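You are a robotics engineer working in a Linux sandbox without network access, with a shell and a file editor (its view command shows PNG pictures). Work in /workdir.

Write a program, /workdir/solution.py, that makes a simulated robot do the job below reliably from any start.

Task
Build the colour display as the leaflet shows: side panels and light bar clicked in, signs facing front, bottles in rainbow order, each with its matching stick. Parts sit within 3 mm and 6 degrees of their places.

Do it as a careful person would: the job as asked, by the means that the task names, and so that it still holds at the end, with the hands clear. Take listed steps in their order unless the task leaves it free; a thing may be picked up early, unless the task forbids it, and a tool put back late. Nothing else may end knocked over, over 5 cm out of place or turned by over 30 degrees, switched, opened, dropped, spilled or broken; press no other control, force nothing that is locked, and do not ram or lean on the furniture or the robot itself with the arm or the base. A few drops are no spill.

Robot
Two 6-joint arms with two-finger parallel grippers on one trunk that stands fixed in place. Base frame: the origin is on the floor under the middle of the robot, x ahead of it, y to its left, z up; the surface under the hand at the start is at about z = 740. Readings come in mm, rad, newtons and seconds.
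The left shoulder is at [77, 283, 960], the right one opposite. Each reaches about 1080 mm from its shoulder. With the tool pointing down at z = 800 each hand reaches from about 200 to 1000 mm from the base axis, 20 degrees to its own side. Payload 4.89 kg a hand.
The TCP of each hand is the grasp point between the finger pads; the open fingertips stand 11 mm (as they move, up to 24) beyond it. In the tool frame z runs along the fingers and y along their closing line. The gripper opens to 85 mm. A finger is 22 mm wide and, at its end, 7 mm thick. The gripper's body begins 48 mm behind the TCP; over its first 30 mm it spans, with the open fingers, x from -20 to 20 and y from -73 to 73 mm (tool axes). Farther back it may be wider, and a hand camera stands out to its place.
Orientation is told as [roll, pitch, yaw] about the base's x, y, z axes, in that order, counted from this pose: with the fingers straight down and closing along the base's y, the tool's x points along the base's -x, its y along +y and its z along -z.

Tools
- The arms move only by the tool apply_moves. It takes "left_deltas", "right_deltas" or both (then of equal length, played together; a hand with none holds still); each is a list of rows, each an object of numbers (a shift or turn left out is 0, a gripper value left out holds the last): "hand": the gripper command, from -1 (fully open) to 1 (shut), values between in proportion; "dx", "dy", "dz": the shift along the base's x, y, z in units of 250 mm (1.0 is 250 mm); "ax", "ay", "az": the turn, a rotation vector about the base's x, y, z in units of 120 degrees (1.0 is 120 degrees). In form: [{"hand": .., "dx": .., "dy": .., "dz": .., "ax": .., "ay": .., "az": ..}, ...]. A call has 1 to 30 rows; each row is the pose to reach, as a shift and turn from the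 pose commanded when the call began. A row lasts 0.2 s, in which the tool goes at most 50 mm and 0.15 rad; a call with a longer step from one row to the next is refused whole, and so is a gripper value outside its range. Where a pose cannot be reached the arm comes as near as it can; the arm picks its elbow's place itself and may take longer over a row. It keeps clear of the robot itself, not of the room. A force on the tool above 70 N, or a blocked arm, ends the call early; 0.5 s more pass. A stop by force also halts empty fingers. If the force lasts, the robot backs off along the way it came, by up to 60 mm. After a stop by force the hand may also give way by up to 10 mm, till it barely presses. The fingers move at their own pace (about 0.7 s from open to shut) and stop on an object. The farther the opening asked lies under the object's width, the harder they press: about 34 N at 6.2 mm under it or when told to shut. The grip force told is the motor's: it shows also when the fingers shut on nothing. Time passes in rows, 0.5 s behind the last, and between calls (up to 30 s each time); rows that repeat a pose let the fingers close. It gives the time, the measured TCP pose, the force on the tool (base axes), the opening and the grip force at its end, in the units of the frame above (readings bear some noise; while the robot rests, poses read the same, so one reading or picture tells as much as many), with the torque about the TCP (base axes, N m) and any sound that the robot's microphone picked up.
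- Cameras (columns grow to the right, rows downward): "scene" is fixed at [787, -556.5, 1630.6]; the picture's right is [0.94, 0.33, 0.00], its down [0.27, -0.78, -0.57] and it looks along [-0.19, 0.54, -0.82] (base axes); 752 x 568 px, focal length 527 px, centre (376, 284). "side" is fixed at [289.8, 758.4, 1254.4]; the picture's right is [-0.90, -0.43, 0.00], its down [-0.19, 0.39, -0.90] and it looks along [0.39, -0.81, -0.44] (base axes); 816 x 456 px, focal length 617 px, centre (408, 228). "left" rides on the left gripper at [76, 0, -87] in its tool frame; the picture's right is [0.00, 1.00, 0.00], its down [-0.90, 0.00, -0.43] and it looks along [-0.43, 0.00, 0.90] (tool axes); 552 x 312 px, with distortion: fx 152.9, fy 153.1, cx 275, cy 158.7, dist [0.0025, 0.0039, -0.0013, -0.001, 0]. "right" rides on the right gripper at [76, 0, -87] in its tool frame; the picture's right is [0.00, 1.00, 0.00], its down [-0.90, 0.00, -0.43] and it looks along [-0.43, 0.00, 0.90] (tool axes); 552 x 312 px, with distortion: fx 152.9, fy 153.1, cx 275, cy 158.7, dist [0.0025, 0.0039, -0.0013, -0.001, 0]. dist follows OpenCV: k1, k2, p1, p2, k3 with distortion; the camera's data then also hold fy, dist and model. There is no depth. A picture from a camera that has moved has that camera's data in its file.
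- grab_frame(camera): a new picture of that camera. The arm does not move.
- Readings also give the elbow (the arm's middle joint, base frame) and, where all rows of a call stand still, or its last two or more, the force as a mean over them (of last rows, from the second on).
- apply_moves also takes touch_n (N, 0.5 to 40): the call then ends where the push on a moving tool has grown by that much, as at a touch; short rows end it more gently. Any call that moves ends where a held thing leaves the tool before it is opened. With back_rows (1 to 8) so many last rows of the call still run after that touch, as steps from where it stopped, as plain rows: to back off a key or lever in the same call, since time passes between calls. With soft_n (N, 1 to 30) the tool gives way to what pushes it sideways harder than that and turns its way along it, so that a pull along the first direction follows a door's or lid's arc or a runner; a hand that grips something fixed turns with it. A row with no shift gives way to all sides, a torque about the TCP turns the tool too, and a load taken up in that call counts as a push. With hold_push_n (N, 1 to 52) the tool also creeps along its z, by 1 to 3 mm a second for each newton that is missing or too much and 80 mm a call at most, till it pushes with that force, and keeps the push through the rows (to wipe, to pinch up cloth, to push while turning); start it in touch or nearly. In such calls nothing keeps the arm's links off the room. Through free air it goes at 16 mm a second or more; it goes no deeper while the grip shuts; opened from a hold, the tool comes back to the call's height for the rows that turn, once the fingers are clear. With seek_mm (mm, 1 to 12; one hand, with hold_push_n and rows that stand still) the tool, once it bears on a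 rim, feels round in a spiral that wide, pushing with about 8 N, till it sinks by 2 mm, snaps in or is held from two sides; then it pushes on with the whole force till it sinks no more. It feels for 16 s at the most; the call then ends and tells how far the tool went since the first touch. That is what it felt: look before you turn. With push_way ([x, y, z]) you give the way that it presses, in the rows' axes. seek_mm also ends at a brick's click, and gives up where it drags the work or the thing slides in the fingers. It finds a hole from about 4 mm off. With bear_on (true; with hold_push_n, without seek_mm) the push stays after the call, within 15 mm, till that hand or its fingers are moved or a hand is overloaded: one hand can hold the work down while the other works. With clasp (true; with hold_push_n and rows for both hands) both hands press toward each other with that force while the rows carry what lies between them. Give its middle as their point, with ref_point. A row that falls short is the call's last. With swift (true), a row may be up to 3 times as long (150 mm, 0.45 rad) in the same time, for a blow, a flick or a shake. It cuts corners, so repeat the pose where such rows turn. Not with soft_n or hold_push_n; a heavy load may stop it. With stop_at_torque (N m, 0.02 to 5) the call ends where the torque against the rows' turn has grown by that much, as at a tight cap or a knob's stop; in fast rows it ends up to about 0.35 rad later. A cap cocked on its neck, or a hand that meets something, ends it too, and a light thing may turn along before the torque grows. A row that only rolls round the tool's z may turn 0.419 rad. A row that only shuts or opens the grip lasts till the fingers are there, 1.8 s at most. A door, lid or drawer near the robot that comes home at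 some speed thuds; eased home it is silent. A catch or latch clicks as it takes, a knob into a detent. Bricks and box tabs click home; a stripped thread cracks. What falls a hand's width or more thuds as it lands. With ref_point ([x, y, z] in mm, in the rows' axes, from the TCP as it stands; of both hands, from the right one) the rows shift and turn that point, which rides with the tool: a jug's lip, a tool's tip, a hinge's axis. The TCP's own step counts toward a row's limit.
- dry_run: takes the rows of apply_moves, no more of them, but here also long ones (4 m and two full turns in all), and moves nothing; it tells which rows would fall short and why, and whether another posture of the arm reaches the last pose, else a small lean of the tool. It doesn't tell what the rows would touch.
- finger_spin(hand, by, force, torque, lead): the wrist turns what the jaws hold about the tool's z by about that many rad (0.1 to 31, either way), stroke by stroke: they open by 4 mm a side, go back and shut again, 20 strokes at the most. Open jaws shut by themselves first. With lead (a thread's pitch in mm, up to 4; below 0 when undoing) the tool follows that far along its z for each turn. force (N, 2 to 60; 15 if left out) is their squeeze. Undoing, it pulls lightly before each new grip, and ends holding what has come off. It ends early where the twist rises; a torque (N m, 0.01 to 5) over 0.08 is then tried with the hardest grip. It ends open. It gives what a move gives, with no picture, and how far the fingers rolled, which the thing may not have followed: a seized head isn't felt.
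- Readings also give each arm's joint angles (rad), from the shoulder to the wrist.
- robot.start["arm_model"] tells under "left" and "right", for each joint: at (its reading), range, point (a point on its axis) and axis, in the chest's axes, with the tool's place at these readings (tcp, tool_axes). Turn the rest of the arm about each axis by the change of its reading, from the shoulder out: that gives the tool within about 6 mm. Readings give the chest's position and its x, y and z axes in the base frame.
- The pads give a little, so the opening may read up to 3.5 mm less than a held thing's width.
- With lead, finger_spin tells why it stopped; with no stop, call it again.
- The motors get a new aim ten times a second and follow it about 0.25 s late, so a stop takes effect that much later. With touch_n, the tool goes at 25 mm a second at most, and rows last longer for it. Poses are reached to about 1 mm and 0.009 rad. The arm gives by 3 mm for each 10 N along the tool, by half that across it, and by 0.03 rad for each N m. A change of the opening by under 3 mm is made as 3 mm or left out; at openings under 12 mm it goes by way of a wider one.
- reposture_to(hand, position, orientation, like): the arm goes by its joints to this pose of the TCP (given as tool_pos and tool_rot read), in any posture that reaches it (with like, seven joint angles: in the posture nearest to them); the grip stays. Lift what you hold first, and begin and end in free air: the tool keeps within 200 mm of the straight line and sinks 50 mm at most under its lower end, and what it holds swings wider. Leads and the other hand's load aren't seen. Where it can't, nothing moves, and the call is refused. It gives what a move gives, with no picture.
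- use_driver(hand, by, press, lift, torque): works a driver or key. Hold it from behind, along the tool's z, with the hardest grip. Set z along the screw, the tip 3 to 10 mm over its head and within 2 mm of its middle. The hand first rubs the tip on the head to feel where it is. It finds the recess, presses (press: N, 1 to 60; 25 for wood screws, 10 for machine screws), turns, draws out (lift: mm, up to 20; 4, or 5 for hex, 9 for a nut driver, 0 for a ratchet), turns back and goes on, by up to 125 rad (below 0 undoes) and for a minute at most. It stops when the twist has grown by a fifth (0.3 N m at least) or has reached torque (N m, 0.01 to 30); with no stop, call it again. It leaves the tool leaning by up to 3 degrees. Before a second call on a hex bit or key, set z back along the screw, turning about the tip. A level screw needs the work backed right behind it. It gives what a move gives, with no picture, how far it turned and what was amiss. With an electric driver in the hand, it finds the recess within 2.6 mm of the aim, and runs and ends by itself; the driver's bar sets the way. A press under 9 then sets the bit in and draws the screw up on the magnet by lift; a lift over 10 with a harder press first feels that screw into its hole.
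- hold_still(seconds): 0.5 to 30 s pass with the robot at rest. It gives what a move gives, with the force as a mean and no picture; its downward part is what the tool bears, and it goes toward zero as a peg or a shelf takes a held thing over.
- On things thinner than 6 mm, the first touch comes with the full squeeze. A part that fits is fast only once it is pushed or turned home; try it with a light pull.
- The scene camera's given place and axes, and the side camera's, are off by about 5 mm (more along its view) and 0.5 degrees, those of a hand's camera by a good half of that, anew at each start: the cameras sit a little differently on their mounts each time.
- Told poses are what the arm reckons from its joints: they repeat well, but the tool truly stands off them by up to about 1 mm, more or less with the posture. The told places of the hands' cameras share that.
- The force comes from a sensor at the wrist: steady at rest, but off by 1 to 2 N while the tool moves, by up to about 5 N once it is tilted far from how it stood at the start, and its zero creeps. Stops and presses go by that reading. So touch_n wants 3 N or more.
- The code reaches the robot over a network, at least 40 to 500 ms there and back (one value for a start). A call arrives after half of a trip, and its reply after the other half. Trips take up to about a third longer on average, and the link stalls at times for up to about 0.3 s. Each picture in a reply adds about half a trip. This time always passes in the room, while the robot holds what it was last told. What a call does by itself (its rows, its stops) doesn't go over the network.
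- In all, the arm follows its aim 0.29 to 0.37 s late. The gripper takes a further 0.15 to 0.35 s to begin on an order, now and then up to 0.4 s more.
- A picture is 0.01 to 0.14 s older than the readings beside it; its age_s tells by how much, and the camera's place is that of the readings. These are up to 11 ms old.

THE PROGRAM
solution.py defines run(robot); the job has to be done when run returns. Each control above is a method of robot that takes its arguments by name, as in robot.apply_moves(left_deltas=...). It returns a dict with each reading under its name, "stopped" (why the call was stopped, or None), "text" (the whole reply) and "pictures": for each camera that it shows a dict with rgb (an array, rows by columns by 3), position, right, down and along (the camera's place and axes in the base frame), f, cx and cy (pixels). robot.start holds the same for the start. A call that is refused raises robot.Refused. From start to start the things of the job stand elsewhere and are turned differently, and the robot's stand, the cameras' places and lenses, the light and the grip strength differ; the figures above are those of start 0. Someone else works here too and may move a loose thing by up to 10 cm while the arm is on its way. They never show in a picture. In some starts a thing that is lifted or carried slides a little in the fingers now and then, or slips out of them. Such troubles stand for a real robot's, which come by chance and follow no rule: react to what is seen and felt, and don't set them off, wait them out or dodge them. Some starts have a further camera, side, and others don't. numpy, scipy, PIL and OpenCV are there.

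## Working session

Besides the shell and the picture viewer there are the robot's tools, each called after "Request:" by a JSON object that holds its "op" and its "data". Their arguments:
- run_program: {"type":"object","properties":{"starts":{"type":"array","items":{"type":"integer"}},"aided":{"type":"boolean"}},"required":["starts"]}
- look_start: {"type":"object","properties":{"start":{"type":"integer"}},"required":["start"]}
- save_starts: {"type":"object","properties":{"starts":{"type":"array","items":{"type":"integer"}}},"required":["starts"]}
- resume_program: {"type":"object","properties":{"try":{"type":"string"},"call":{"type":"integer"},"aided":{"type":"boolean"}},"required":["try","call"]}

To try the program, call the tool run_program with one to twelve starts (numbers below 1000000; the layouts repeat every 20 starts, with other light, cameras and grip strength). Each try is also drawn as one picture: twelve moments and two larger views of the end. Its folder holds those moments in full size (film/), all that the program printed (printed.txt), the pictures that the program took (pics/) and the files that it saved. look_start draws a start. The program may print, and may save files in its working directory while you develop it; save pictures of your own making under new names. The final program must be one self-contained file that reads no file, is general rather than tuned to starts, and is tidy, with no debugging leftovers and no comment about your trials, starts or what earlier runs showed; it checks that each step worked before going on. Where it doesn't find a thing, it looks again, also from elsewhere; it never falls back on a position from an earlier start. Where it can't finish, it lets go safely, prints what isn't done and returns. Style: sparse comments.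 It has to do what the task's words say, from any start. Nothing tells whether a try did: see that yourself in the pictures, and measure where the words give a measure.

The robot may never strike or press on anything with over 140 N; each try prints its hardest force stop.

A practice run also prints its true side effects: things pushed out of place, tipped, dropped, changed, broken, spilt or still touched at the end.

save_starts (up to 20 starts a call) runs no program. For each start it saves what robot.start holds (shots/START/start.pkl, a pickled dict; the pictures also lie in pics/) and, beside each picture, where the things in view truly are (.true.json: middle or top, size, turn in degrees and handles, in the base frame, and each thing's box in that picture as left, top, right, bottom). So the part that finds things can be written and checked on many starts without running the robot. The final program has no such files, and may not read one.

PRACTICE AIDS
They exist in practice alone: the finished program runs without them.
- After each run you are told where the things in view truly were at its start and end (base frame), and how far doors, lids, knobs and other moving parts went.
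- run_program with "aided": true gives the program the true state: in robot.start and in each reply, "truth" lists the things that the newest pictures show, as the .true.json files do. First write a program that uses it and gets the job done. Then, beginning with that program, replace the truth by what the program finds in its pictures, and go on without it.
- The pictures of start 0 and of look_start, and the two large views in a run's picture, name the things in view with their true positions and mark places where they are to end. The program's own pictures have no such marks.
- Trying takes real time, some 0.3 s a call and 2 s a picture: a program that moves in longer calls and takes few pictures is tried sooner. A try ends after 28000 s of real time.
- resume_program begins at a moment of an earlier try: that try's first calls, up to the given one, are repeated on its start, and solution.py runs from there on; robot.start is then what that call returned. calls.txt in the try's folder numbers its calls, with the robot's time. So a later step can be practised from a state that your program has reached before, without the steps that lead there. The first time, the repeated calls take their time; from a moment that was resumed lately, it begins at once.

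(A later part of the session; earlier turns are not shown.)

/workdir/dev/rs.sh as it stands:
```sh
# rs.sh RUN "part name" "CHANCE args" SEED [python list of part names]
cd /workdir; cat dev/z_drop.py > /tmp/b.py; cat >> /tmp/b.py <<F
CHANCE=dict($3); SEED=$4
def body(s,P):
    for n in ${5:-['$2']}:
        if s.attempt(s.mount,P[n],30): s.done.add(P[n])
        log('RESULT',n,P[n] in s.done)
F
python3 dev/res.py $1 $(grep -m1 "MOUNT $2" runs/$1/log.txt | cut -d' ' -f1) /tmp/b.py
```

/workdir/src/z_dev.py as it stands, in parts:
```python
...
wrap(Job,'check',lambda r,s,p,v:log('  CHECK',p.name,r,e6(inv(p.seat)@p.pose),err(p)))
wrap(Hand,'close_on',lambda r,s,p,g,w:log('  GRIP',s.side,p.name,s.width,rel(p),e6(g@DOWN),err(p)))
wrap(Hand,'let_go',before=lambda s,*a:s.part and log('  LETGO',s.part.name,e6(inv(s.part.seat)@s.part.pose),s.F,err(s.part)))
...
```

```bash
cd /workdir && sed -n 1,360p src/e_job.py
```

```text
# ---------------------------------------------------------------- the job

# the leaflet leans behind the kit
BACKDROP = Shape([Solid(None, np.r_[grid((200, 340), across(480), 0), grid(340, across(480), 260)])])
BOARD = np.arange(-220, 225, 4), np.arange(-480, 480, 4)
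FALLEN = [pose(yaw=yaw) @ pose(**side) for yaw in range(0, 360, 12)
          for side in ({}, {"roll": 90}, {"pitch": 90}, {"pitch": -90}, {"pitch": 180})]


class Job:
    def __init__(self, robot):
        self.robot = robot
        self.hands = [Hand(robot, "left"), Hand(robot, "right")]
        self.base = Part("base", BASE, None, (0, 0, 0), 0)
        self.parts = leaflet(self.base)
        self.holders = []
        self.done = set()

    # ---- getting about

    def other(self, hand):
        return self.hands[hand is self.hands[0]]

    def things(self, without=None):
        parts = [p for p in [self.base] + self.parts if p is not without and p.pose is not None]
        return [(p.shape, p.pose) for p in parts] + self.holders

    def ground(self, without, margin, extra=()):
        return Ground(self.things(without) + list(extra), self.base.pose[2, 3], margin)

    def travel(self, hand, goal, exact=True):
        """Goes to the goal by a low way that is clear of the known things. An inexact goal may be raised."""
        ground = self.ground(hand.part, 10, [(BACKDROP, self.base.pose)])
        body = np.r_[hand.shape.skin[::7], gripper(2 * round(hand.opening / 2)).skin[::7]]
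        if hand.part:
            body = np.r_[hand.shape.skin[::7], apply(inv(hand.grip), hand.part.shape.skin[::3])]

        def lift(T):
            return max(0, ground.lift(apply(T, body)) + 20)

        if not exact:
            goal = moved(goal, UP * lift(goal))
        front, ways = -self.base.pose[:3, 0], []
        for first, last in product((0, 45, 90, 135) if hand.part else (0, 90), repeat=2):
            a, b = moved(hand.aim, first * front), moved(goal, last * front)
            way = [hand.aim] + line(hand.aim, a, 12) + line(a, b, 12) + line(b, goal, 12)
            at = np.array([T[:3, 3] for T in way])
            run = np.r_[0, norm(np.diff(at[:, :2], axis=0), axis=1).cumsum()]
            needed = at[:, 2] + [lift(T) for T in way]
            heights = (needed - 2 * np.maximum(abs(run - run[:, None]) - 12, 0)).max(1)
            cost = len(way) * (heights.mean() - at[:, 2].min() + 40) + 10 * heights.max()
            ways.append((cost, [moved(T, UP * (z - T[2, 3])) for T, z in zip(way, heights)]))
        way = min(ways, key=lambda w: w[0])[1]
        path = line(hand.aim, way[0], 40) + [way[0]]
        for T, after in zip(way, way[1:] + way[-1:]):
            shift, turn = gap(path[-1], after)
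            if norm(shift) > 40 or norm(turn) > 0.12 or T is way[-1]:
                path += line(path[-1], T, 45)
        hand.follow(path + [way[-1]] + line(way[-1], goal, 30) + [goal], exact)

    def park(self, hand):
        spot = self.base.pose @ pose((-130, 480 * hand.outward, 220)) @ DOWN
        if norm(gap(spot, hand.pose)[0]) > 50:
            self.travel(hand, spot, exact=False)

    def back_off(self, hand, by=60):
        hand.shift(UP * by)
        hand.settle()

    def by_nearness(self, *poses):
        return sorted(self.hands, key=lambda h: max(norm(T[:2, 3] - h.shoulder) for T in poses) + 120 * h.dazzled)

    # ---- looking

    def view(self, hand, reply=None):
        reply = reply or self.robot.grab_frame(camera=hand.side)
        return View(reply["pictures"][hand.side], hand, [(h.shape, h.pose) for h in self.hands])

    def look(self, hand, at, pitch=-10, yaw=0):
        """A picture with the shut fingers at this place in the base's frame."""
        hand.opening = 0
        self.travel(hand, self.base.pose @ pose(at, pitch=pitch, yaw=yaw) @ DOWN, exact=False)
        return self.view(hand)

    def look_round(self, hand, part, offsets):
        points = apply(inv(self.base.pose) @ part.pose, part.shape.skin)
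        top = np.r_[points[:, :2].mean(0), points[:, 2].max()]
        return [self.look(hand, top + (x, y * hand.outward, z)) for x, y, z in offsets]

    def survey(self, hand):
        self.park(self.other(hand))
        spots = [(-30, -150, 175, -10), (90, 80, 175, 10), (-30, 200, 155, -10), (90, 270, 175, 0),
                 (-30, 350, 155, -10)]
        return [self.look(hand, (x, y * hand.outward, z), pitch) for x, y, z, pitch in spots]

    def find_base(self):
        views = [self.view(hand, self.robot.start) for hand in self.hands]
        places = grid(np.arange(300, 1000, 10), np.arange(-500, 500, 10), 765)
        for x in (500, 700, None):
            found = Evidence(BASE, views, []).search(
                places, [pose(yaw=yaw) for yaw in range(-90, 90, 10)], (5, 5, 0, 0, 0, 3))
            fits = [refine(BASE, found[0][0] @ pose(yaw=yaw), [view], [], (8, 8, 8, 0, 0, 3))
                    for view in views for yaw in (0, 180)]
            T, share = max(fits, key=lambda f: f[1])
            if share > 0.6:
                self.base.pose = T
                return
            for hand in self.hands if x else ():
                hand.follow(line(hand.aim, pose((x, 200 * hand.outward, 1080)) @ DOWN, 40), exact=False)
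                views.append(self.view(hand))
        raise Failed("the base isn't to be seen")

    def calibrate(self, hand):
        self.park(self.other(hand))
        side = hand.outward
        views = [self.look(hand, (0, 100 * side, 215), 15)]
        self.base.pose = refine(BASE, self.base.pose, views, [], (8, 8, 8, 0, 0, 3), reaches=(7, 4, 2))[0]
        for rise in (0, 25):
            spots = [(0, 50 * side, 22, 0), (10, -20 * side, -25, 0), (0, 60, 0, 90), (0, -60, 0, -90)]
            views += [self.look(hand, (x, y, 100 + rise), pitch, yaw) for x, y, pitch, yaw in spots]
            self.base.pose, share = calibrate(hand, views, self.base.pose)
            hand.dazzled = np.mean([view.dazzled for view in views]) > 0.5
            if share > (0.35 if hand.dazzled else 0.7):
                return views
        raise Failed("the %s camera doesn't show the base clearly" % hand.side)

    def measure(self, part, T, views):
        """The pose near T that fits the pictures best, and the share of its edges that they show."""
        others = self.things(part)
        if tilt(T) > 12 or abs(T[2, 3] - self.base.pose[2, 3] - part.stand) > 3.5:
            T, share = refine(part.shape, T, views, others, (3, 3, 3, 8, 8, 4 * part.play[2]), T @ pose(part.middle))
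            axis = max(np.r_[T[:3, :3].T, -T[:3, :3].T], key=lambda a: a[2])
            middle = pose(apply(T, part.middle))
            flat = moved(middle, turn=np.cross(axis, UP)) @ inv(middle) @ T
            return favour_first([refine(part.shape, flat, views, others, (2, 2, 2, 0.5, 0.5, 3), middle), (T, share)],
                                0.05)
        upright = pose((*T[:2, 3], self.base.pose[2, 3] + part.stand), yaw=heading(T))
        starts = [upright @ pose((0, 0, 0), *lean) for lean in part.leans]
        return favour_first([refine(part.shape, T, views, others, (2, 2, 0.3, *part.play)) for T in starts])

    def standing(self, part, views, others):
        """Fits and ratings of the part as it stands somewhere on the board."""
        level = part.stand + part.shape.marks[0][2][:, 2].mean()
        evidence = Evidence(part.shape, views, others)
        guesses = evidence.search(
            apply(self.base.pose, grid(*BOARD, level)), [self.base.pose @ pose(yaw=yaw) for yaw in part.turns],
            (3, 3, 0, 0, 0, 3 * (len(part.turns) > 1)))
        guesses = [T @ pose(yaw=yaw) for T, rating in guesses[:2] if rating > 0.2 for yaw in {0, 180} & {*part.turns}]
        return [(*self.measure(part, T, views), evidence.rate(T[None])[0]) for T in guesses]

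    def lying(self, part, views, others):
        """Fits and ratings of the part in any pose in which it rests on something."""
        ground, places = self.ground(part, 5), apply(self.base.pose, grid(*BOARD, np.arange(-7, 200, 5)))
        places = places[ground.depths(places) > -max(40, 10 + np.median(part.size))]
        for shape in (part.shape, *part.other_looks):
            evidence = Evidence(shape, views, others)
            fits = [self.close_in(part, T, views)
                    for T, rating in evidence.search(places, FALLEN, (3, 3, 3, 10, 10, 10)) if rating > 0.25]
            if shape is part.shape:
                fits += [self.measure(part, part.seat @ pose(at), views)
                         for at in ((0, 0, 0), *grid((0, 4, 8), 0, part.depth))]
            for T, share in fits:
                floating = ramp(-ground.lift(apply(T, shape.skin)), 12, 14)
                yield T, share, evidence.rate(T[None])[0] - 0.05 - 0.4 * floating

    def close_in(self, part, T, views):
        """Measures from a rough guess, which may be the wrong way round or slid along the part."""
        fits = [self.measure(part, self.measure(part, T, views)[0], views) for T in part.flips(T)]
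        T, share = favour_first(fits, 0)
        if share > 0.25 and part.size[1] > 100:
            T = favour_first([self.measure(part, T @ pose((0, y, 0)), views) for y in range(-42, 43, 7)], 0)[0]
        return favour_first([self.measure(part, T, views) for T in part.flips(T)], 0) if share > 0.15 else (T, share)

    def spot(self, part, views, fallen, least=0):
        """Seeks the part all over the board; tells whether it was found."""
        others = [thing for thing in self.things(part) if thing[0].marks]
        found = [*self.standing(part, views, others), *(self.lying(part, views, others) if fallen else ())]
        T, share, rating = max((f for f in found if f[2] > 0.1), key=lambda f: f[1] + f[2], default=(None, 0, 0))
        part.found = share + rating > least
        if part.found:
            part.pose = part.right_way_round(T, views)
        return part.found

    def take_stock(self):
        self.find_base()
        views = [view for hand in self.hands for view in self.calibrate(hand) + self.survey(hand)]
        for part in sorted(self.parts, key=lambda p: -len(p.shape.skin)):
            if self.spot(part, views, False) and part.holder:
                self.holders.append((part.holder, part.pose))
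        panels = [p for p in self.parts[:2] if p.found]
        for panel, T in zip(panels, sorted((p.pose for p in panels), key=lambda T: T[1, 3])):
            panel.pose = T
        for part in self.parts:
            part.home = part.pose

    def seek(self, part):
        """Finds a part that isn't where it was: first round there, then everywhere."""
        views = []
        if part.pose is not None:
            hand = self.by_nearness(part.pose)[0]
            self.park(self.other(hand))
            x, y, _ = apply(inv(self.base.pose) @ part.pose, part.middle)
            views += [self.look(hand, (x + dx, y + dy, 130)) for dx, dy in ((-30, 90), (90, 0), (20, -90))]
            self.follow_board(views, self.base)
            if self.spot(part, views, True, 1):
                return
        if not self.spot(part, views + [view for hand in self.hands for view in self.survey(hand)], True, 0.8):
            raise Failed("it isn't to be seen")

    def follow_board(self, views, on):
        """The base slides easily and takes along what is on it."""
        others = self.things(self.base)
        T, share = refine(BASE, self.base.pose, views, others, (2, 2, 0.4, 0, 0, 0.3))
        if share < 0.6:
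            T, share = favour_first([(T, share), refine(BASE, self.base.pose, views, others, (8, 8, 0.4, 0, 0, 3),
                                                        reaches=(12, 8, 5, 3, 2, 1.5))])
        if share > 0.4:
            slide = T @ inv(self.base.pose)
            for part in self.done | {self.base}:
                part.pose = slide @ part.pose
        if on is not self.base:
            T, share = refine(on.shape, on.pose, views, self.things(on), (1, 1, 0.4, 0, 0, 0.2))
            if share > 0.4:
                on.pose = T

    def inspect_grip(self, hand):
        """Has the other hand look at how the held part sits in the fingers."""
        part, eye = hand.part, self.other(hand)
        views = [self.view(hand)]
        x, y, z = apply(inv(self.base.pose) @ part.pose, part.middle)
        eye.opening = 0
        for dx, dy, roll, pitch in ((-20, 165, -25, 0), (-130, 130, -20, -20)):
            at = (x + dx, y + dy * eye.outward, z + 50)
            self.travel(eye, self.base.pose @ pose(at, roll * eye.outward, pitch) @ DOWN, exact=False)
            views.append(self.view(eye))
        self.park(eye)
        self.follow_board(views, part.on)
        self.fit_grip(hand, views, (2, 0.2, 3, 0.4, 4, 0.2), (0, -6, 6), 0.35)

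    def fit_grip(self, hand, views, spread, turns, least):
        """Fits how the held part sits in the fingers; it may have slid down or turned between them."""
        part, pads = hand.part, hand.pose @ pose((0, 0, 12))
        guesses = [(pads @ pose(pitch=turn) @ inv(pads) @ part.pose, spread) for turn in turns]
        guesses += [(moved(part.pose, -slide * UP), np.maximum(spread, (0, 0, 2, 0, 0, 0))) for slide in (4, 8, 12, 16)]
        T, share = favour_first([refine(part.shape, T, views, self.things(part), spread, pads, (3, 2, 1.5, 1.5))
                                 for T, spread in guesses])
        if share > least:
            part.pose, hand.grip = T, inv(T) @ hand.pose

    # ---- taking

    def plan(self, part):
        """A hand, a turn of the part's frame and a grip that serve both where it stands and at its seat."""
        ground = self.ground(part, 0)
        opened = gripper(2 * round(part.width / 2) + 14).skin
        for hand in self.by_nearness(part.pose, part.seat) if tilt(part.pose) < 40 else ():
            self.park(self.other(hand))
            options = []
            for turn, grip in product(part.alike, part.grips):
                take, put = part.pose @ pose(yaw=turn) @ grip, part.seat @ grip
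                twists = [heading(T @ DOWN) + 20 * hand.outward for T in (take, put)]
                cost = (50 * max(0, ground.lift(apply(take, opened))) + 3 * tilt(grip @ DOWN)
                        + max(map(abs, twists)) + 2 * abs(turn) * (turn < 180))
                if part.missed(take) < 2 or tilt(part.pose) < 8:
                    options.append((cost, turn, grip, take, put))
            for _, turn, grip, take, put in sorted(options, key=lambda o: o[0])[:3]:
                if hand.reaches(moved(take, 45 * UP), take, blend(take, moved(put, 90 * UP), 0.5),
                                moved(put, (part.depth + 25) * UP), put):
                    return hand, turn, grip
        return None

    def take(self, part):
        """Looks at the part from close by and grips it, unless it turns out to be in its seat."""
        plan = self.plan(part)
        if not plan:
            return self.take_fallen(part)
        hand, turn, grip = plan
        part.pose = part.pose @ pose(yaw=turn)
        aside = -90 if abs(grip[1, 1]) > 0.5 else 0
        views = self.look_round(hand, part, [(-10, aside, 60)])
        hand.opening = part.width + 14
        self.travel(hand, part.pose @ moved(grip, 60 * UP), exact=False)
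        views.append(self.view(hand))
        self.follow_board(views, self.base)
        T, share = self.measure(part, part.pose, views)
        if share < (0.2 if hand.dazzled else 0.7 if isinstance(part, Shelf) else 0.42):
            raise Failed("it isn't where it was")
        part.pose = T
        if part.in_seat() and not part.clicks:
            return None
        if tilt(T) < 3:
            square = pose(apply(T, (0, 0, grip[2, 3] - 12)), yaw=heading(T)) @ pose((0, 0, 12 - grip[2, 3]))
            grip = inv(T) @ square @ grip
        part.misses.append(T @ grip)
        above = T @ moved(grip, 40 * UP)
        hand.follow(line(hand.aim, above, 20) + [above])
        if hand.shift(-40 * T[:3, 2], 5, touch_n=8):
            raise Failed("the fingers met something")
        hand.close_on(part, grip, part.width)
        if isinstance(part, Shelf) and self.measure(part, T, [self.view(hand)])[1] < 0.6 * share:
            hand.let_go()
            raise Failed("it was moved")
        hand.shift(20 * UP, 6)
        return hand

    def take_fallen(self, part):
        """Picks up a part that lies, and passes it to the other hand's proper grip."""
        giver = self.by_nearness(part.pose)[0]
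        taker = self.other(giver)
        self.park(taker)
        views = self.look_round(giver, part, [(0, 60, 70), (80, 0, 70), (40, -60, 70)])
        T, share = self.measure(part, part.pose, views)
        if share < 0.3:
            raise Failed("it isn't where it was")
        part.pose = part.right_way_round(T, views)
        for _, tool, width, askew, T, meeting, grip in self.ways_to_pass(giver, part)[:30]:
            path = [moved(tool, 60 * UP), tool]
            if grip is None and giver.reaches(*path):
                self.pinch(giver, part, T, tool, width, askew)
                giver.source = self.roomy_place(giver)
                part.laid_aside += 1
                raise Failed("it had to be laid where there is more room")
            if (grip is not None and giver.reaches(*path, meeting @ inv(T) @ tool)
                    and taker.reaches(meeting @ grip @ pose((0, 0, -250)))):
                self.pinch(giver, part, T, tool, width, askew)
                self.travel(giver, meeting @ giver.grip)
                self.pass_over(giver, taker, grip)
                return taker
        self.drag(giver, part)
        raise Failed("it had to be drawn to where there is more room")

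    def approach(self, hand, part, tool):
        """Feels along the tool to a little beyond this pose; gives the length of that way and whether it touched."""
        ground, back = self.ground(part, 5), 35
        while back < 140 and ground.lift(apply(tool @ pose((0, 0, -back)), gripper(hand.opening).skin)) > -10:
            back += 10
        part.misses.append(tool)
        self.travel(hand, tool @ pose((0, 0, -back)))
        return back, hand.shift((back + 4) * tool[:3, 2], 2.2, touch_n=4)

    def pinch(self, hand, part, T, tool, width, askew):
        """Grips the part just over what it lies on, lifts it and draws it out from under the shelf."""
        hand.opening = 2 * round(width / 2) + 8
        back, touched = self.approach(hand, part, tool)
        if touched:
            hand.shift(-tool[:3, 2] * (0.4 + fingertip(width) - fingertip(width + 8)))
        hand.close_on(part, inv(T) @ hand.pose, width, 1.5 if askew else None)
        hand.shift((35 - back) * tool[:3, 2] + 25 * UP, 6)
        for _ in range(4):
            if self.ground(part, 5).lift(apply(part.pose, part.shape.skin)) > 45:
                hand.shift(-15 * self.base.pose[:3, 0], 3, touch_n=3)
        hand.settle()

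    def drag(self, hand, part):
        """Sets the shut fingertips on a part that can't be pinched and draws it into the open."""
        near, wide = self.surroundings(part, (0, 15))
        skin, body = apply(part.pose, part.shape.skin), gripper(0).skin[::5]
        own = Ground([(part.shape, part.pose)], 0, 0)
```

```bash
cd /workdir && sed -n 360,700p src/e_job.py
```

```text
        own = Ground([(part.shape, part.pose)], 0, 0)
        top, shares, options = skin[own.depths(skin) < 0.5], np.linspace(0, 1, 6), []
        for yaw, length in product(range(0, 360, 30), (25, 45, 70)):
            way = apply(pose(yaw=yaw), (length, 0, 0))
            bump = max(near.lift(skin + share * way) for share in shares) - max(0, near.lift(skin))
            outside = abs(apply(inv(self.base.pose), skin + way)[:, :2] - (25, 0)) > (150, 380)
            options.append((6 * max(0, bump) + 100 * np.mean(wide.depths(top + way) > 0) + 200 * outside.mean()
                            + 0.2 * length, way))
        ways, options = sorted(options, key=lambda o: o[0])[:5], []
        for at, yaw, pitch in product(top[::1 + len(top) // 60], (0, 90 * hand.outward), (0, -20, -40)):
            tool = pose(at, pitch=pitch) @ pose(yaw=-yaw) @ DOWN @ pose((0, 0, -fingertip(0)))
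            tool = moved(tool, UP * own.lift(apply(tool, body)))
            options += [(cost + norm(at - top.mean(0)) - pitch / 2 + 30 * part.missed(tool), tool, way)
                        for cost, way in ways
                        if max(near.lift(apply(tool, body) + share * way) for share in shares) < 0]
        for _, tool, way in sorted(options, key=lambda o: o[0])[:10]:
            if hand.reaches(moved(tool, 60 * UP), tool, moved(tool, way)):
                hand.opening = 0
                self.approach(hand, part, tool)
                hand.shift(way, 3, hold_push_n=4, push_way=[0, 0, -1])
                return hand.settle()
        raise Failed("it lies where the fingers can't get at it")

    def surroundings(self, part, margins):
        floor = min(self.base.pose[2, 3], apply(part.pose, part.shape.skin)[:, 2].min())
        return [Ground(self.things(part), floor, margin, self.base.pose[2, 3] + 68) for margin in margins]

    def roomy_place(self, hand):
        """The tool's pose for laying the held part on a free piece of the board."""
        part = hand.part
        grounds = [self.ground(part, margin) for margin in (2.5, 10, 17.5)]
        body = np.r_[apply(inv(hand.grip), part.shape.skin[::5]), hand.shape.skin[::20]]
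        lay = hand.source @ inv(hand.grip)
        x, y = lay[:2, part.size.argmax()]
        along_board = np.degrees(np.arctan(x / (y + 1e-9)))
        drop = self.base.pose[2, 3] - apply(hand.source, body)[:, 2].min()
        middle = apply(lay, part.middle)
        tools = [pose((*spot[:2], middle[2] + drop), yaw=yaw) @ pose(-middle) @ hand.source for yaw in (0, along_board)
                 for spot in apply(self.base.pose, grid(np.arange(-100, 131, 5), np.arange(-300, 301, 20), 0))]
        tools.sort(key=lambda T: 0.03 * norm(gap(hand.source, T)[0])
                   + np.clip([g.lift(apply(T, body)) for g in grounds], 0, 5) @ (20, 5, 3))
        return next((T for T in tools[:60:6] if hand.reaches(moved(T, 60 * UP), T)), hand.source)

    def ways_to_pinch(self, part):
        """Pinches for which there is room, best first: cost, the tool's pose, the width, how askew it is."""
        grounds, ways = self.surroundings(part, (0, 2.5, 5)), []
        for (pinch, points, lever, askew), yaw, aside in product(part.pinches(), (0, 180), (0, -2.5, 2.5)):
            tool, width = pinch @ pose((0, aside, 0), yaw=yaw), np.ptp(points[:, 1])
            body = apply(tool, gripper(2 * round(width / 2) + 8).skin[::3])
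            lift = max(0, grounds[0].lift(body))
            held = apply(inv(moved(pinch, UP * lift)) @ pinch, points)
            held = held[(abs(held[:, 0]) < 11) & (held[:, 2] < fingertip(width + 4))]
            touching = min((side * held[:, 1] > width / 2 - 1).sum() for side in (-1, 1))
            if touching > 2:
                tight = np.clip([g.lift(body) - lift for g in grounds[1:]], 0, 8) @ (6, 3)
                tool = moved(tool, UP * lift)
                cost = (tilt(tool @ DOWN) + 70 * abs(tool[2, 1]) + 0.2 * abs(heading(tool @ DOWN)) + 4 * lift + tight
                        + 600 / touching + 4 * abs(aside) + 0.5 * lever + 100 * part.missed(tool))
                ways.append((cost, tool, width, askew))
        return sorted(ways, key=lambda w: w[0])

    def ways_to_pass(self, giver, part):
        """The pinches, each with the part's frame now and at the meeting and the next grip (None: lay it aside)."""
        ground, ways = self.ground(part, 10), []
        for cost, tool, width, askew in self.ways_to_pinch(part)[:250]:
            ways.append((cost + 250 * (1 + part.laid_aside), tool, width, askew, part.pose, None, None))
            for turn, grip in product(part.alike[::max(1, len(part.alike) // 8)], part.grips):
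                T = part.pose @ pose(yaw=turn)
                meeting, awkward = self.meeting(giver, part, inv(T) @ tool, grip, ground)
                if askew < 0.25 and awkward < 250:
                    ways.append((cost + awkward + 200 * askew, tool, width, askew, T, meeting, grip))
        return sorted(ways, key=lambda w: w[0])

    def meeting(self, giver, part, held, grip, ground):
        """A pose of the part in which both tools point down and at each other, and how awkward it is."""
        a, b = held[:3, 2], grip[:3, 2]
        sideways = np.array([0, -giver.outward, 0])
        T = np.eye(4)
        T[:3, :3] = Rotation.align_vectors([-UP, sideways], [unit(a + b), unit(a - b)])[0].as_matrix()
        T[:3, 3] = (self.base.pose[0, 3] - 110, 0, self.base.pose[2, 3] + 90) - apply(T, (held + grip)[:3, 3] / 2)
        hands = [apply(T @ g, gripper(20).skin[::20]) for g in (held, grip)]
        T[2, 3] += max(0, ground.lift(np.concatenate(hands + [apply(T, part.shape.skin[::10])])) + 30)
        room = cKDTree(hands[0]).query(hands[1])[0].min()
        twist = max(abs(heading(T @ g @ DOWN)) for g in (held, grip))
        return T, 40 * max(0, 13 - room) + 3 * max(0, twist - 120) + 60 * abs(a @ b) + tilt(grip @ DOWN)

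    def take_over(self, giver, taker, grip):
        part = giver.part
        views = [self.view(taker), self.view(giver)]
        pads = giver.pose @ pose((0, 0, 20))
        guesses = [part.pose, Evidence(part.shape, views, []).climb(part.pose, (1.5, 0.3, 1.5, 2, 5, 1), pads)[0]]
        guesses += [moved(part.pose, slide * pads[:3, 0]) for slide in across(39, 12)]
        T = favour_first([refine(part.shape, T, views, [], (2, 1, 2, 4, 6, 2), pads) for T in guesses], 0.08)[0]
        giver.grip = inv(T) @ giver.pose
        before = T @ grip @ pose((0, 0, -45))
        taker.follow(line(taker.aim, before, 20) + line(before, T @ grip, 10))
        taker.close_on(part, grip, part.width)

    def pass_over(self, giver, taker, grip):
        part = giver.part
        taker.opening = part.width + 24
        self.travel(taker, part.pose @ grip @ pose((0, 0, -70)))
        for tries_left in (2, 1, 0):
            try:
                self.take_over(giver, taker, grip)
                break
            except Failed:
                taker.shift(-60 * taker.aim[:3, 2])
                taker.open(part.width + 24)
                if not tries_left:
                    raise
        taker.source = (part.seat if part.home is None else part.home) @ grip
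        giver.let_go()
        giver.open(giver.width + 6)
        giver.shift(-60 * giver.aim[:3, 2])
        self.park(giver)
        self.travel(taker, moved(part.seat @ grip, (part.depth + 30) * UP))
        self.inspect_grip(taker)

    # ---- putting

    def height(self, part):
        return gap(part.seat, part.pose)[0][2]

    def aim_foot(self, hand, offset, height):
        """The pose to command for the foot to be at this offset from its seat, given how the tool truly tilts."""
        part = hand.part
        foot = hand.aim[:3, 3] + hand.pose[:3, :3] @ inv(hand.grip)[:3, 3]
        shift = apply(part.seat, (*offset, 0)) - foot
        return moved(hand.aim, (*shift[:2], height - self.height(part)))

    def hover(self, hand):
        part = hand.part
        return moved(part.seat @ pose(pitch=part.lean_in) @ hand.grip, (part.depth + 20) * UP)

    def lower(self, hand, offset, start):
        """Feels down at this offset from the seat; gives the height over it at which the part stops."""
        hand.play(line(hand.aim, self.aim_foot(hand, offset, start), 10))
        hand.feel(self.height(hand.part) + hand.part.sink)
        return self.height(hand.part)

    def feel_in(self, hand):
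        """Dabs the part round its seat, likeliest place first, till it sinks in; False if it doesn't."""
        part = hand.part
        offsets = grid(across(3, 31), across(3, 31), 0)[:, :2]
        covers = np.prod(ramp(0.55, abs(offsets[:, None] - offsets), 0.5), axis=2)
        doubt = 1.9 - 1.0 * abs(hand.grip[:2, 1])
        belief = (1 + norm(offsets / doubt, axis=1) ** 2) ** -2.5
        start = self.height(part)
        for _ in range(9):
            height = self.lower(hand, offsets[(covers @ belief).argmax()], start)
            if height < part.depth - 3:
                return True
            if height > part.depth + 2:
                break
            missed = apply(inv(part.seat), part.pose[:3, 3])[:2]
            belief *= 1 - 0.9 * covers[norm(offsets - missed, axis=1).argmin()]
            start = height + 4
        return False

    def put(self, hand):
        part = hand.part
        self.travel(hand, self.hover(hand))
        views = [self.view(hand)]
        self.follow_board(views, part.on)
        if isinstance(part, (Stick, Bottle, Shelf)):
            self.fit_grip(hand, views, (0.5, 0.15, 0.3, 1, 0.7, 0.2), (0,), 0.5)
        hand.clicked = False
        for _ in range(4):
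            hand.play(line(hand.aim, self.hover(hand), 20))
            if self.feel_in(hand):
                return
            self.back_off(hand, 20)
            self.inspect_grip(hand)
        raise Failed("it doesn't go in")

    def click_in(self, hand):
        part = hand.part
        if part.sink > 0 and not hand.clicked:
            hand.press(24)
            hand.shift(UP * gap(hand.aim, hand.pose)[0], 5)
        hand.let_go()
        part.pose = part.seat
        self.back_off(hand)
        for y in (0, -50, 50) if isinstance(part, Bar) else (0, 0):
            if not hand.clicked:
                hand.opening = 0
                self.travel(hand, part.seat @ pose((0, y, 2 * part.middle[2] + 40), yaw=heading(hand.grip @ DOWN))
                            @ DOWN)
                hand.feel(25)
                proud = apply(inv(part.seat) @ hand.pose, (0, 0, fingertip(0)))[2] - 2 * part.middle[2]
                if abs(proud) > 5:
                    raise Failed("it isn't in its seat")
                hand.press(50)
                self.back_off(hand)

    def release(self, hand):
        part = hand.part
        if part.clicks:
            return self.click_in(hand)
        if part.sink > 0 and self.height(part) > 2:
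            hand.shift(-UP * (self.height(part) + 3), 1.5, touch_n=10)
        hand.let_go()
        part.pose = part.seat
        hand.shift(70 * (-hand.aim[:3, 2] if isinstance(part, Sign) else UP))
        hand.settle()

    def mount(self, part):
        if not part.found:
            self.seek(part)
        part.found = False
        hand = None if part.in_seat() and not part.clicks else self.take(part)
        if not hand:
            return True
        self.put(hand)
        self.release(hand)
        return (self.check(part, [self.view(hand)])
                or self.check(part, self.look_round(hand, part, [(-40, 60, 70), (-40, -60, 70)])))

    def stand_up(self, part):
        """Sweeps a part that leans in its slot upright, against the slot's wall, without gripping it."""
        hand = self.by_nearness(part.seat)[0]
        self.park(self.other(hand))

        def at(x, rise=0):
            tips = part.seat @ pose((x, 0, height + rise), pitch=pitch)
            return tips @ pose(yaw=-yaw * hand.outward) @ DOWN @ pose((0, 0, -fingertip(narrow)))

        for bias in (0, -1, 1, 0):
            height, pitch, yaw, hand.opening, narrow, strokes = part.sweeps[0]
            self.travel(hand, at(0.5, 32))
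            views = [self.view(hand)]
            self.follow_board(views, part.on)
            if self.check(part, views) and part.straight():
                return True
            if abs((inv(part.seat) @ part.pose)[1, 2]) > 0.06:
                height, pitch, yaw, hand.opening, narrow, strokes = part.sweeps[-1]
                self.travel(hand, at(0.5, 32))
            hand.follow([at(0.5, 20)] * 2)
            if not hand.feel(20, 4):
                hand.open(narrow)
                for x in np.add(strokes, bias):
                    hand.play(line(hand.aim, at(x), 1 if narrow < 10 else 2) + [at(x)], touch_n=4)
                hand.open(narrow + 10)
            self.back_off(hand, 29)
        return False

    def check(self, part, views):
        """Whether the pictures show the part in its seat."""
        others = self.things(part)
        fits = [refine(part.shape, part.seat @ pose((0, 0, 5), *lean) @ pose((0, 0, -5)), views, others,
                       (0.4, 0.4, 0.3, 0.7, 0.7, 0.2), reaches=(2, 1.5)) for lean in part.leans]
        part.pose, share = max(fits, key=lambda f: f[1])
        return part.clicks or (share > 0.25 and part.in_seat())

    def free_hands(self):
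        """Sets whatever is held down where it came from and raises the hands."""
        for hand, other in (self.hands, self.hands[::-1]):
            if hand.part:
                with suppress(Failed):
                    self.park(other)
                    self.travel(hand, moved(hand.source, 30 * UP))
                with suppress(Failed):
                    hand.feel(200, 3)
                    hand.let_go()
            if hand.pose[2, 3] < self.base.pose[2, 3] + 200:
                self.back_off(hand)

    def attempt(self, action, part, tries):
        for _ in range(tries):
            try:
                if action(part):
                    return True
            except (Failed, self.robot.Refused) as trouble:
                print("%s: %s" % (part.name, trouble))
                self.free_hands()
        return False

    def review(self):
        """Looks the display over and strikes off the parts that turn out not to be in their seats."""
        views = []
        for hand in self.hands:
            self.park(self.other(hand))
            views += [self.look(hand, (x, y * hand.outward, z)) for x, y, z in ((-10, 50, 210), (-60, 170, 170))]
        self.follow_board(views, self.parts[3] if self.parts[3] in self.done else self.base)
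        self.done = {part for part in self.done if self.check(part, views)}

    def assemble(self):
        for _, step in groupby(self.parts, lambda p: (type(p), p.on)):
            step = [part for part in step if part not in self.done]
            for part in step:
                needs = self.parts[:2] if isinstance(part, Shelf) else [part.on]
                if self.done.issuperset(set(needs) - {self.base}) and self.attempt(self.mount, part, 7):
                    self.done.add(part)
            if step and isinstance(step[0], Stick):
                for part in self.parts:
                    if part in self.done and part.sweeps and part.on is step[0].on:
                        self.attempt(self.stand_up, part, 2)

    def build(self):
        for hand in self.hands:
            hand.settle()
        self.take_stock()
        for _ in range(3):
            self.assemble()
            for part in self.parts:
                if part in self.done and part.sweeps and not part.straight():
                    self.attempt(self.stand_up, part, 2)
            self.review()
            if not self.amiss():
                break
        for hand in self.hands:
            self.park(hand)

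    def amiss(self):
        return [part.name for part in self.parts if not (part in self.done and part.straight())]


def run(robot):
    job = Job(robot)
    try:
        job.build()
    except (Failed, robot.Refused) as trouble:
        print("Stopped:", trouble)
        if job.base.pose is not None:
            job.free_hands()
    missing = job.amiss()
    print("Not done: " + ", ".join(missing) if missing else "The display is built.")
```

```bash
cd /workdir && sed -i "s/wrap(Hand,'close_on',lambda r,s,p,g,w:/wrap(Hand,'close_on',lambda r,s,p,g,*a:/" src/z_dev.py && bash dev/mk.sh src/z_dev.py; cat dev/sum.py; cat dev/sum2.py; cat dev/h.py; cat dev/l.sh; df -h . | tail -1
```

```text
1581 solution.py
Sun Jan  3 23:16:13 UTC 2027
import sys,re,glob
for d in sorted(glob.glob('/workdir/runs/%s*'%sys.argv[1])):
    print('==',d.split('/')[-1]); dabs={}; tg={}
    for l in open(d+'/log.txt'):
        l=l.rstrip(); w=l.split()
        if len(w)<2: continue
        k=w[1]
        if k=='DAB': n=' '.join(l.split('[')[0].split()[2:]); dabs[n]=dabs.get(n,0)+1
        if (k=='CAL' and 'True' in l) or k in('TROUBLE','BUG','DROP','WAYS','INSPECT','NOREACH','OFF','END','STOP') or (k=='CHECK' and ' False ' in l) or (k=='SAYS' and 'snap' not in l) or (k=='SPOT' and (' False ' in l or int(w[0])>160)): print(re.sub(r' +',' ',l.replace('<run_path>.',''))[:170])
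    print('dabs',{k:v for k,v in dabs.items() if v>1})
    txt=open(d+'/log.txt').read(); print('sweeps',[(b.split()[0],len(re.findall('CHECK',re.split(r'MOUNT|fit follow_board white \[\d+,',b)[0]))-1) for b in txt.split('SWEEP')[1:] if len(re.findall('CHECK',re.split(r'MOUNT|fit follow_board white \[\d+,',b)[0]))!=2-('header' in b[:9])], txt.count('SWEEP'))
import sys,re,glob
for d in sorted(glob.glob('/workdir/runs/%s*'%sys.argv[1])):
    print('==',d.split('/')[-1]); cur=None; n={}; dabs=0; out=[]
    for l in open(d+'/log.txt'):
        l=re.sub(r' +',' ',l.rstrip().replace('<run_path>.Failed: ','')).replace('[ ','[').replace(' ]',']'); w=l.split()
        if len(w)<2: continue
        k=w[1]
        if k=='MOUNT': cur=' '.join(l.split('[')[0].split()[2:]); n[cur]=n.get(cur,0)+1
        if k=='DAB': dabs+=1
        if n.get(cur,0)>int(sys.argv[2]): continue
        l=re.sub(r'(-?\d+)\.\d*',r'\1',l) if k in('DROP','SPOT','WAYS') else l
        if k=='TROUBLE' and 'dropped' not in l: print(w[0],'  !',l.split('TROUBLE')[1].split('[')[0],l.split("'")[-4:-1:2])
        elif k in('DROP','WAYS','BUG','RECOVERED','RESULT','OFF') or (k=='SPOT' and int(w[0])>150) or (k=='CHECK' and ' False ' in l): print(l[:150])
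        elif k=='LETGO' and n.get(cur,0)>1 and dabs: print(w[0],'  letgo',re.findall(r'\[[^]]*\]',l)[0],'dabs',dabs)
        if k=='LETGO': dabs=0
import glob,pickle,time,sys
exec(''.join(open(f).read() for f in sorted(glob.glob('/workdir/src/[a-y]_*.py'))))
from vis import save,tile,up
np.set_printoptions(precision=2,suppress=True,linewidth=170)
class FH:
    def __init__(s): s.mount=np.eye(4); s.balance=np.ones(3)
def load(run):
    H={'left':FH(),'right':FH()}; V={}
    for p in pickle.load(open(f'/workdir/runs/{run}/shots.pkl','rb')):
        if p['cam'] not in H: continue
        if isinstance(p['rgb'],bytes): p['rgb']=cv2.imdecode(np.frombuffer(p['rgb'],np.uint8),1)[...,::-1]
        T=np.eye(4); T[:3,:3]=p['tR']; T[:3,3]=p['tp']
        g=[(gripper(round(w)),P) for P,w in p['hands'].values()] if 'hands' in p else [(gripper(round(p['w'])),T)]
        v=View(p,H[p['cam']],g); v.tool=T; v.truth={t['name']:t for t in p.get('truth') or []}; v.name=p['name']; V[p['name']]=v
    return H,V
def e6(T): return np.r_[T[:3,3],Rotation.from_matrix(T[:3,:3]).as_euler('xyz',degrees=True)]
def draw(v,shape,T,others=(),s=3,crop=True,pad=15,reach=1.5):
    im=up(v.rgb.clip(0,255).astype(np.uint8),s); S=list(outline(v,shape,T,others))
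    e=find_edges(v,S,inv(v.pose)@T,reach); uv=v.project(apply(T,e[:,:3]))
    for a,b,w in zip(uv,e[:,3:5],e[:,7]):
        a=tuple(((a+.5)*s-.5).round().astype(int)); b=tuple(((b+.5)*s-.5).round().astype(int))
        if w>.3: cv2.line(im,a,b,(255,255,0),1)
        cv2.circle(im,a,1 if s>3 else 0,(0,255,0) if w>.3 else (255,0,0),-1)
    if crop:
        q=v.project(apply(T,shape.skin)); lo=(q.min(0)-pad).clip(0).astype(int)*s; hi=(q.max(0)+pad).astype(int)*s; im=im[lo[1]:hi[1],lo[0]:hi[0]]
    return im[::-1,::-1].copy()
RUNS9=(('009_start13',(647,0)),('009_start2',(697,50)),('009_start9',(697,-150)),('009_start18',(647,-100)))
def cal9(run,b):
    H,V=load(run)
    for s in H: T,sh=calibrate(H[s],[V[s[0]+'c%d'%i] for i in range(5)],pose([*b,749]))
    return H,V,T
BOT=dict(red=(10,210),yellow=(10,265),blue=(10,320),purple=(-55,185),pink=(-55,235),orange=(-55,290),green=(-55,345))
STK=dict(yellow=(-68,-195),pink=(-68,-241),green=(-68,-287),red=(-68,-333),blue=(-18,-218),orange=(-18,-264),purple=(-18,-310))
def load2(run):
    S=pickle.load(open(f'/workdir/runs/{run}/shots.pkl','rb')); H,V=load(run)
    for k,(m,b) in S[-1]['mounts'].items(): H[k].mount,H[k].balance=m,b
    for p in S: V[p['name']].poses=p['poses']; V[p['name']].t=p['t']; V[p['name']].cam=p['cam']
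    return V
_b=Part('base',BASE,None,(0,0,0),0); PARTS={p.name:p for p in [_b]+leaflet(_b)}
def things(v,without=None): return [(PARTS[n].shape,T) for n,T in v.poses.items() if n!=without and T is not None]
class J(Job):
    def __init__(s,V,i):
        s.base=PARTS['base']; s.parts=[p for p in PARTS.values() if p is not s.base]; s.holders=[]
        for n,T in V[i].poses.items(): PARTS[n].pose=T
        for p in s.parts:
            if p.holder and V[22].poses[p.name] is not None: s.holders.append((p.holder,V[22].poses[p.name]))
# l.sh RUN T0 T1 [exclude-regex]
awk -v a=$2 -v b=$3 '$1>=a && $1<=b' /workdir/runs/$1/log.txt | grep -v -E "${4:-zzzz}" | sed -E 's/ +/ /g; s/\[ /[/g; s/ \]/]/g; s/<run_path>.Failed: //; s/.attempt., .safe., .mount., //; s/([0-9])\.([] ])/\1\2/g; s/-0([] ])/0\1/g' | cut -c1-170
/dev/vda        252G  3.0G   79G   4% /
```

```bash
cd /workdir && bash dev/rs.sh 023_start35 "front sign" Sign=7 3
```

```text
1633 solution.py
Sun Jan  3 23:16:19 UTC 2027
shot 117 t 914.2 call ['529', '914.2', 's', 'grab_frame']
```

Request:
{"op": "resume_program", "data": {"try": "023_start35", "call": 529, "aided": true}}

```text
start 35: the program ran to its end; ended at 1052 s after 71 calls; force stops 0; side effects: none; picture: runs/027_start35/film.png
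truly, at the start (base frame, mm): upper display shelf middle [779.0, 0.0, 756.0], turned -90.0 degrees; header sign middle [795.0, -278.0, 809.0], turned -90.0 degrees; red tester bottle middle [657.0, 210.0, 784.0], turned -115.0 degrees; orange tester bottle middle [592.0, 290.0, 784.0], turned -78.0 degrees; yellow tester bottle middle [657.0, 265.0, 784.0], turned -91.0 degrees; red tester stick middle [580.0, -333.0, 788.0], turned -90.0 degrees; orange tester stick middle [630.0, -264.0, 788.0], turned -90.0 degrees; yellow tester stick middle [580.0, -195.0, 788.0], turned -90.0 degrees; green tester bottle middle [592.0, 345.0, 784.0], turned -104.0 degrees; blue tester bottle middle [657.0, 320.0, 784.0], turned -67.0 degrees; purple tester bottle middle [592.0, 185.0, 784.0], turned -80.0 degrees; pink tester bottle middle [592.0, 235.0, 784.0], turned -93.0 degrees; green tester stick middle [580.0, -287.0, 788.0], turned -90.0 degrees; blue tester stick middle [630.0, -218.0, 788.0], turned -90.0 degrees; purple tester stick middle [630.0, -310.0, 788.0], turned -90.0 degrees; pink tester stick middle [580.0, -241.0, 788.0], turned -90.0 degrees
truly, at the end (base frame, mm): upper display shelf middle [687.0, 0.0, 830.0], turned -90.0 degrees; header sign middle [706.0, -1.0, 885.0], turned -90.0 degrees; red tester bottle middle [679.0, 81.0, 863.0], turned -116.0 degrees; orange tester bottle middle [678.0, 12.0, 863.0], turned -78.0 degrees; yellow tester bottle middle [678.0, -59.0, 863.0], turned -92.0 degrees; red tester stick middle [680.0, 49.0, 868.0], turned -90.0 degrees; orange tester stick middle [679.0, -22.0, 868.0], turned -90.0 degrees; yellow tester stick middle [679.0, -91.0, 868.0], turned -90.0 degrees; green tester bottle middle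 [622.0, 117.0, 791.0], turned -104.0 degrees; blue tester bottle middle [622.0, 47.0, 791.0], turned -73.0 degrees; purple tester bottle middle [622.0, -23.0, 791.0], turned -78.0 degrees; pink tester bottle middle [621.0, -93.0, 791.0], turned -93.0 degrees; green tester stick middle [622.0, 84.0, 795.0], turned -90.0 degrees; blue tester stick middle [622.0, 14.0, 795.0], turned -90.0 degrees; purple tester stick middle [622.0, -56.0, 795.0], turned -90.0 degrees; pink tester stick middle [622.0, -126.0, 795.0], turned -90.0 degrees
front sign: dropped
front sign: it had to be drawn to where there is more room
Not done: front sign
```

```bash
cd /workdir; bash dev/l.sh 027_start35 0 9999 "fit " | head -70
```

```text
914 SAYS left taken
914 SAYS right taken
916 MOUNT front sign [93.8 -276.8 1.4 -0.2 -4.6 -0.2]
929 GRIP right front sign 4.0 [92.5 -277.7 0.9 -0.1 0.3 0.3] [-0.1 0 45.5 -0.3 -0.1 90] 
933 DROP front sign [-4.1 -269.4 25.5 -0.1 0 0.3]
933 TROUBLE dropped ['mount', 'put', 'put', 'travel', 'follow']
935 MOUNT front sign [-4.1 -269.4 25.5 -0.1 0 0.3]
935 SEEK front sign
946 search [([703.0, -290.0, 751.0, -0.0, -0.0, 0.0], 0.54), ([706.0, -240.0, 751.0, -0.0, -0.0, 13.0], 0.41), ([707.0, -321.0, 751.0, -0.0, -0.0, -12.0], 0.35)]
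946 search [([693.0, -292.0, 760.0, -128.0, -86.0, -49.0], 0.67), ([710.0, -289.0, 782.0, -177.0, 10.0, 3.0], 0.64), ([720.0, -335.0, 765.0, -157.0, -3.0, 18.0], 0.46)]
946 SPOT front sign True [82.1 -278.5 4 36.3 -89.8 -35.4] 
959 WAYS right [82.2 -277.9 3 -137.4 -89.7 138.4] 0
969 STOP right [0.8 -0.6 0.4] [0.2 0.05 2.37]
972 WAYS drag [-45 0 0] False [24.1 -279.4 23.3 0.1 -0.1 -0.1] [2.4 0.6 3.7]
973 TROUBLE it had to be drawn to where there is more room ['mount', 'take', 'take_fallen']
976 MOUNT front sign [82.2 -277.9 3 -137.4 -89.7 138.4]
976 SEEK front sign
984 search [([705.0, -282.0, 751.0, -0.0, -0.0, 5.0], 0.62), ([699.0, -222.0, 751.0, -0.0, -0.0, 13.0], 0.46), ([709.0, -318.0, 751.0, -0.0, -0.0, 10.0], 0.41)]
984 search [([693.0, -280.0, 754.0, 176.0, 84.0, 174.0], 0.8), ([715.0, -281.0, 774.0, -179.0, 29.0, 0.0], 0.76), ([731.0, -237.0, 742.0, 71.0, 66.0, -116.0], 0.56)]
984 SPOT front sign True [78.1 -278.3 1.6 -5.8 -89.8 5.9] 
997 WAYS right [77.8 -277.9 2.5 -103.3 -89.6 103.5] 0
1007 STOP right [0.8 -0.2 0.6] [0.17 -0.06 2.5]
1010 WAYS drag [-38.97 22.5 0] False [23.3 -259.9 23.4 -0.2 -0.2 0] [3.7 -2.7 6.2]
1012 TROUBLE it had to be drawn to where there is more room ['mount', 'take', 'take_fallen']
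1014 MOUNT front sign [77.8 -277.9 2.5 -103.3 -89.6 103.5]
1014 SEEK front sign
1022 search [([703.0, -282.0, 751.0, -0.0, -0.0, 1.0], 0.59), ([699.0, -223.0, 751.0, -0.0, -0.0, 13.0], 0.44), ([708.0, -322.0, 751.0, -0.0, -0.0, 10.0], 0.38)]
1022 search [([729.0, -280.0, 750.0, -0.0, 84.0, 179.0], 0.79), ([713.0, -281.0, 774.0, -180.0, -20.0, -180.0], 0.72), ([731.0, -230.0, 743.0, 79.0, 62.0, -109.0], 0.58)]
1022 SPOT front sign True [77.8 -278.1 0.5 0.8 -78.6 -0.8] 
1035 WAYS right [77.5 -277.7 3 -49.2 -89.4 49.2] 0
1044 STOP right [0.4 -0.2 0.2] [-0.07 -0.2 1.94]
1048 WAYS drag [-38.97 22.5 0] False [26 -251.5 23.3 0 -0.1 -0.1] [2.3 -2 4.2]
1049 TROUBLE it had to be drawn to where there is more room ['mount', 'take', 'take_fallen']
1052 RESULT front sign False
1052 END {}
1052 CPU 27.314284895
```

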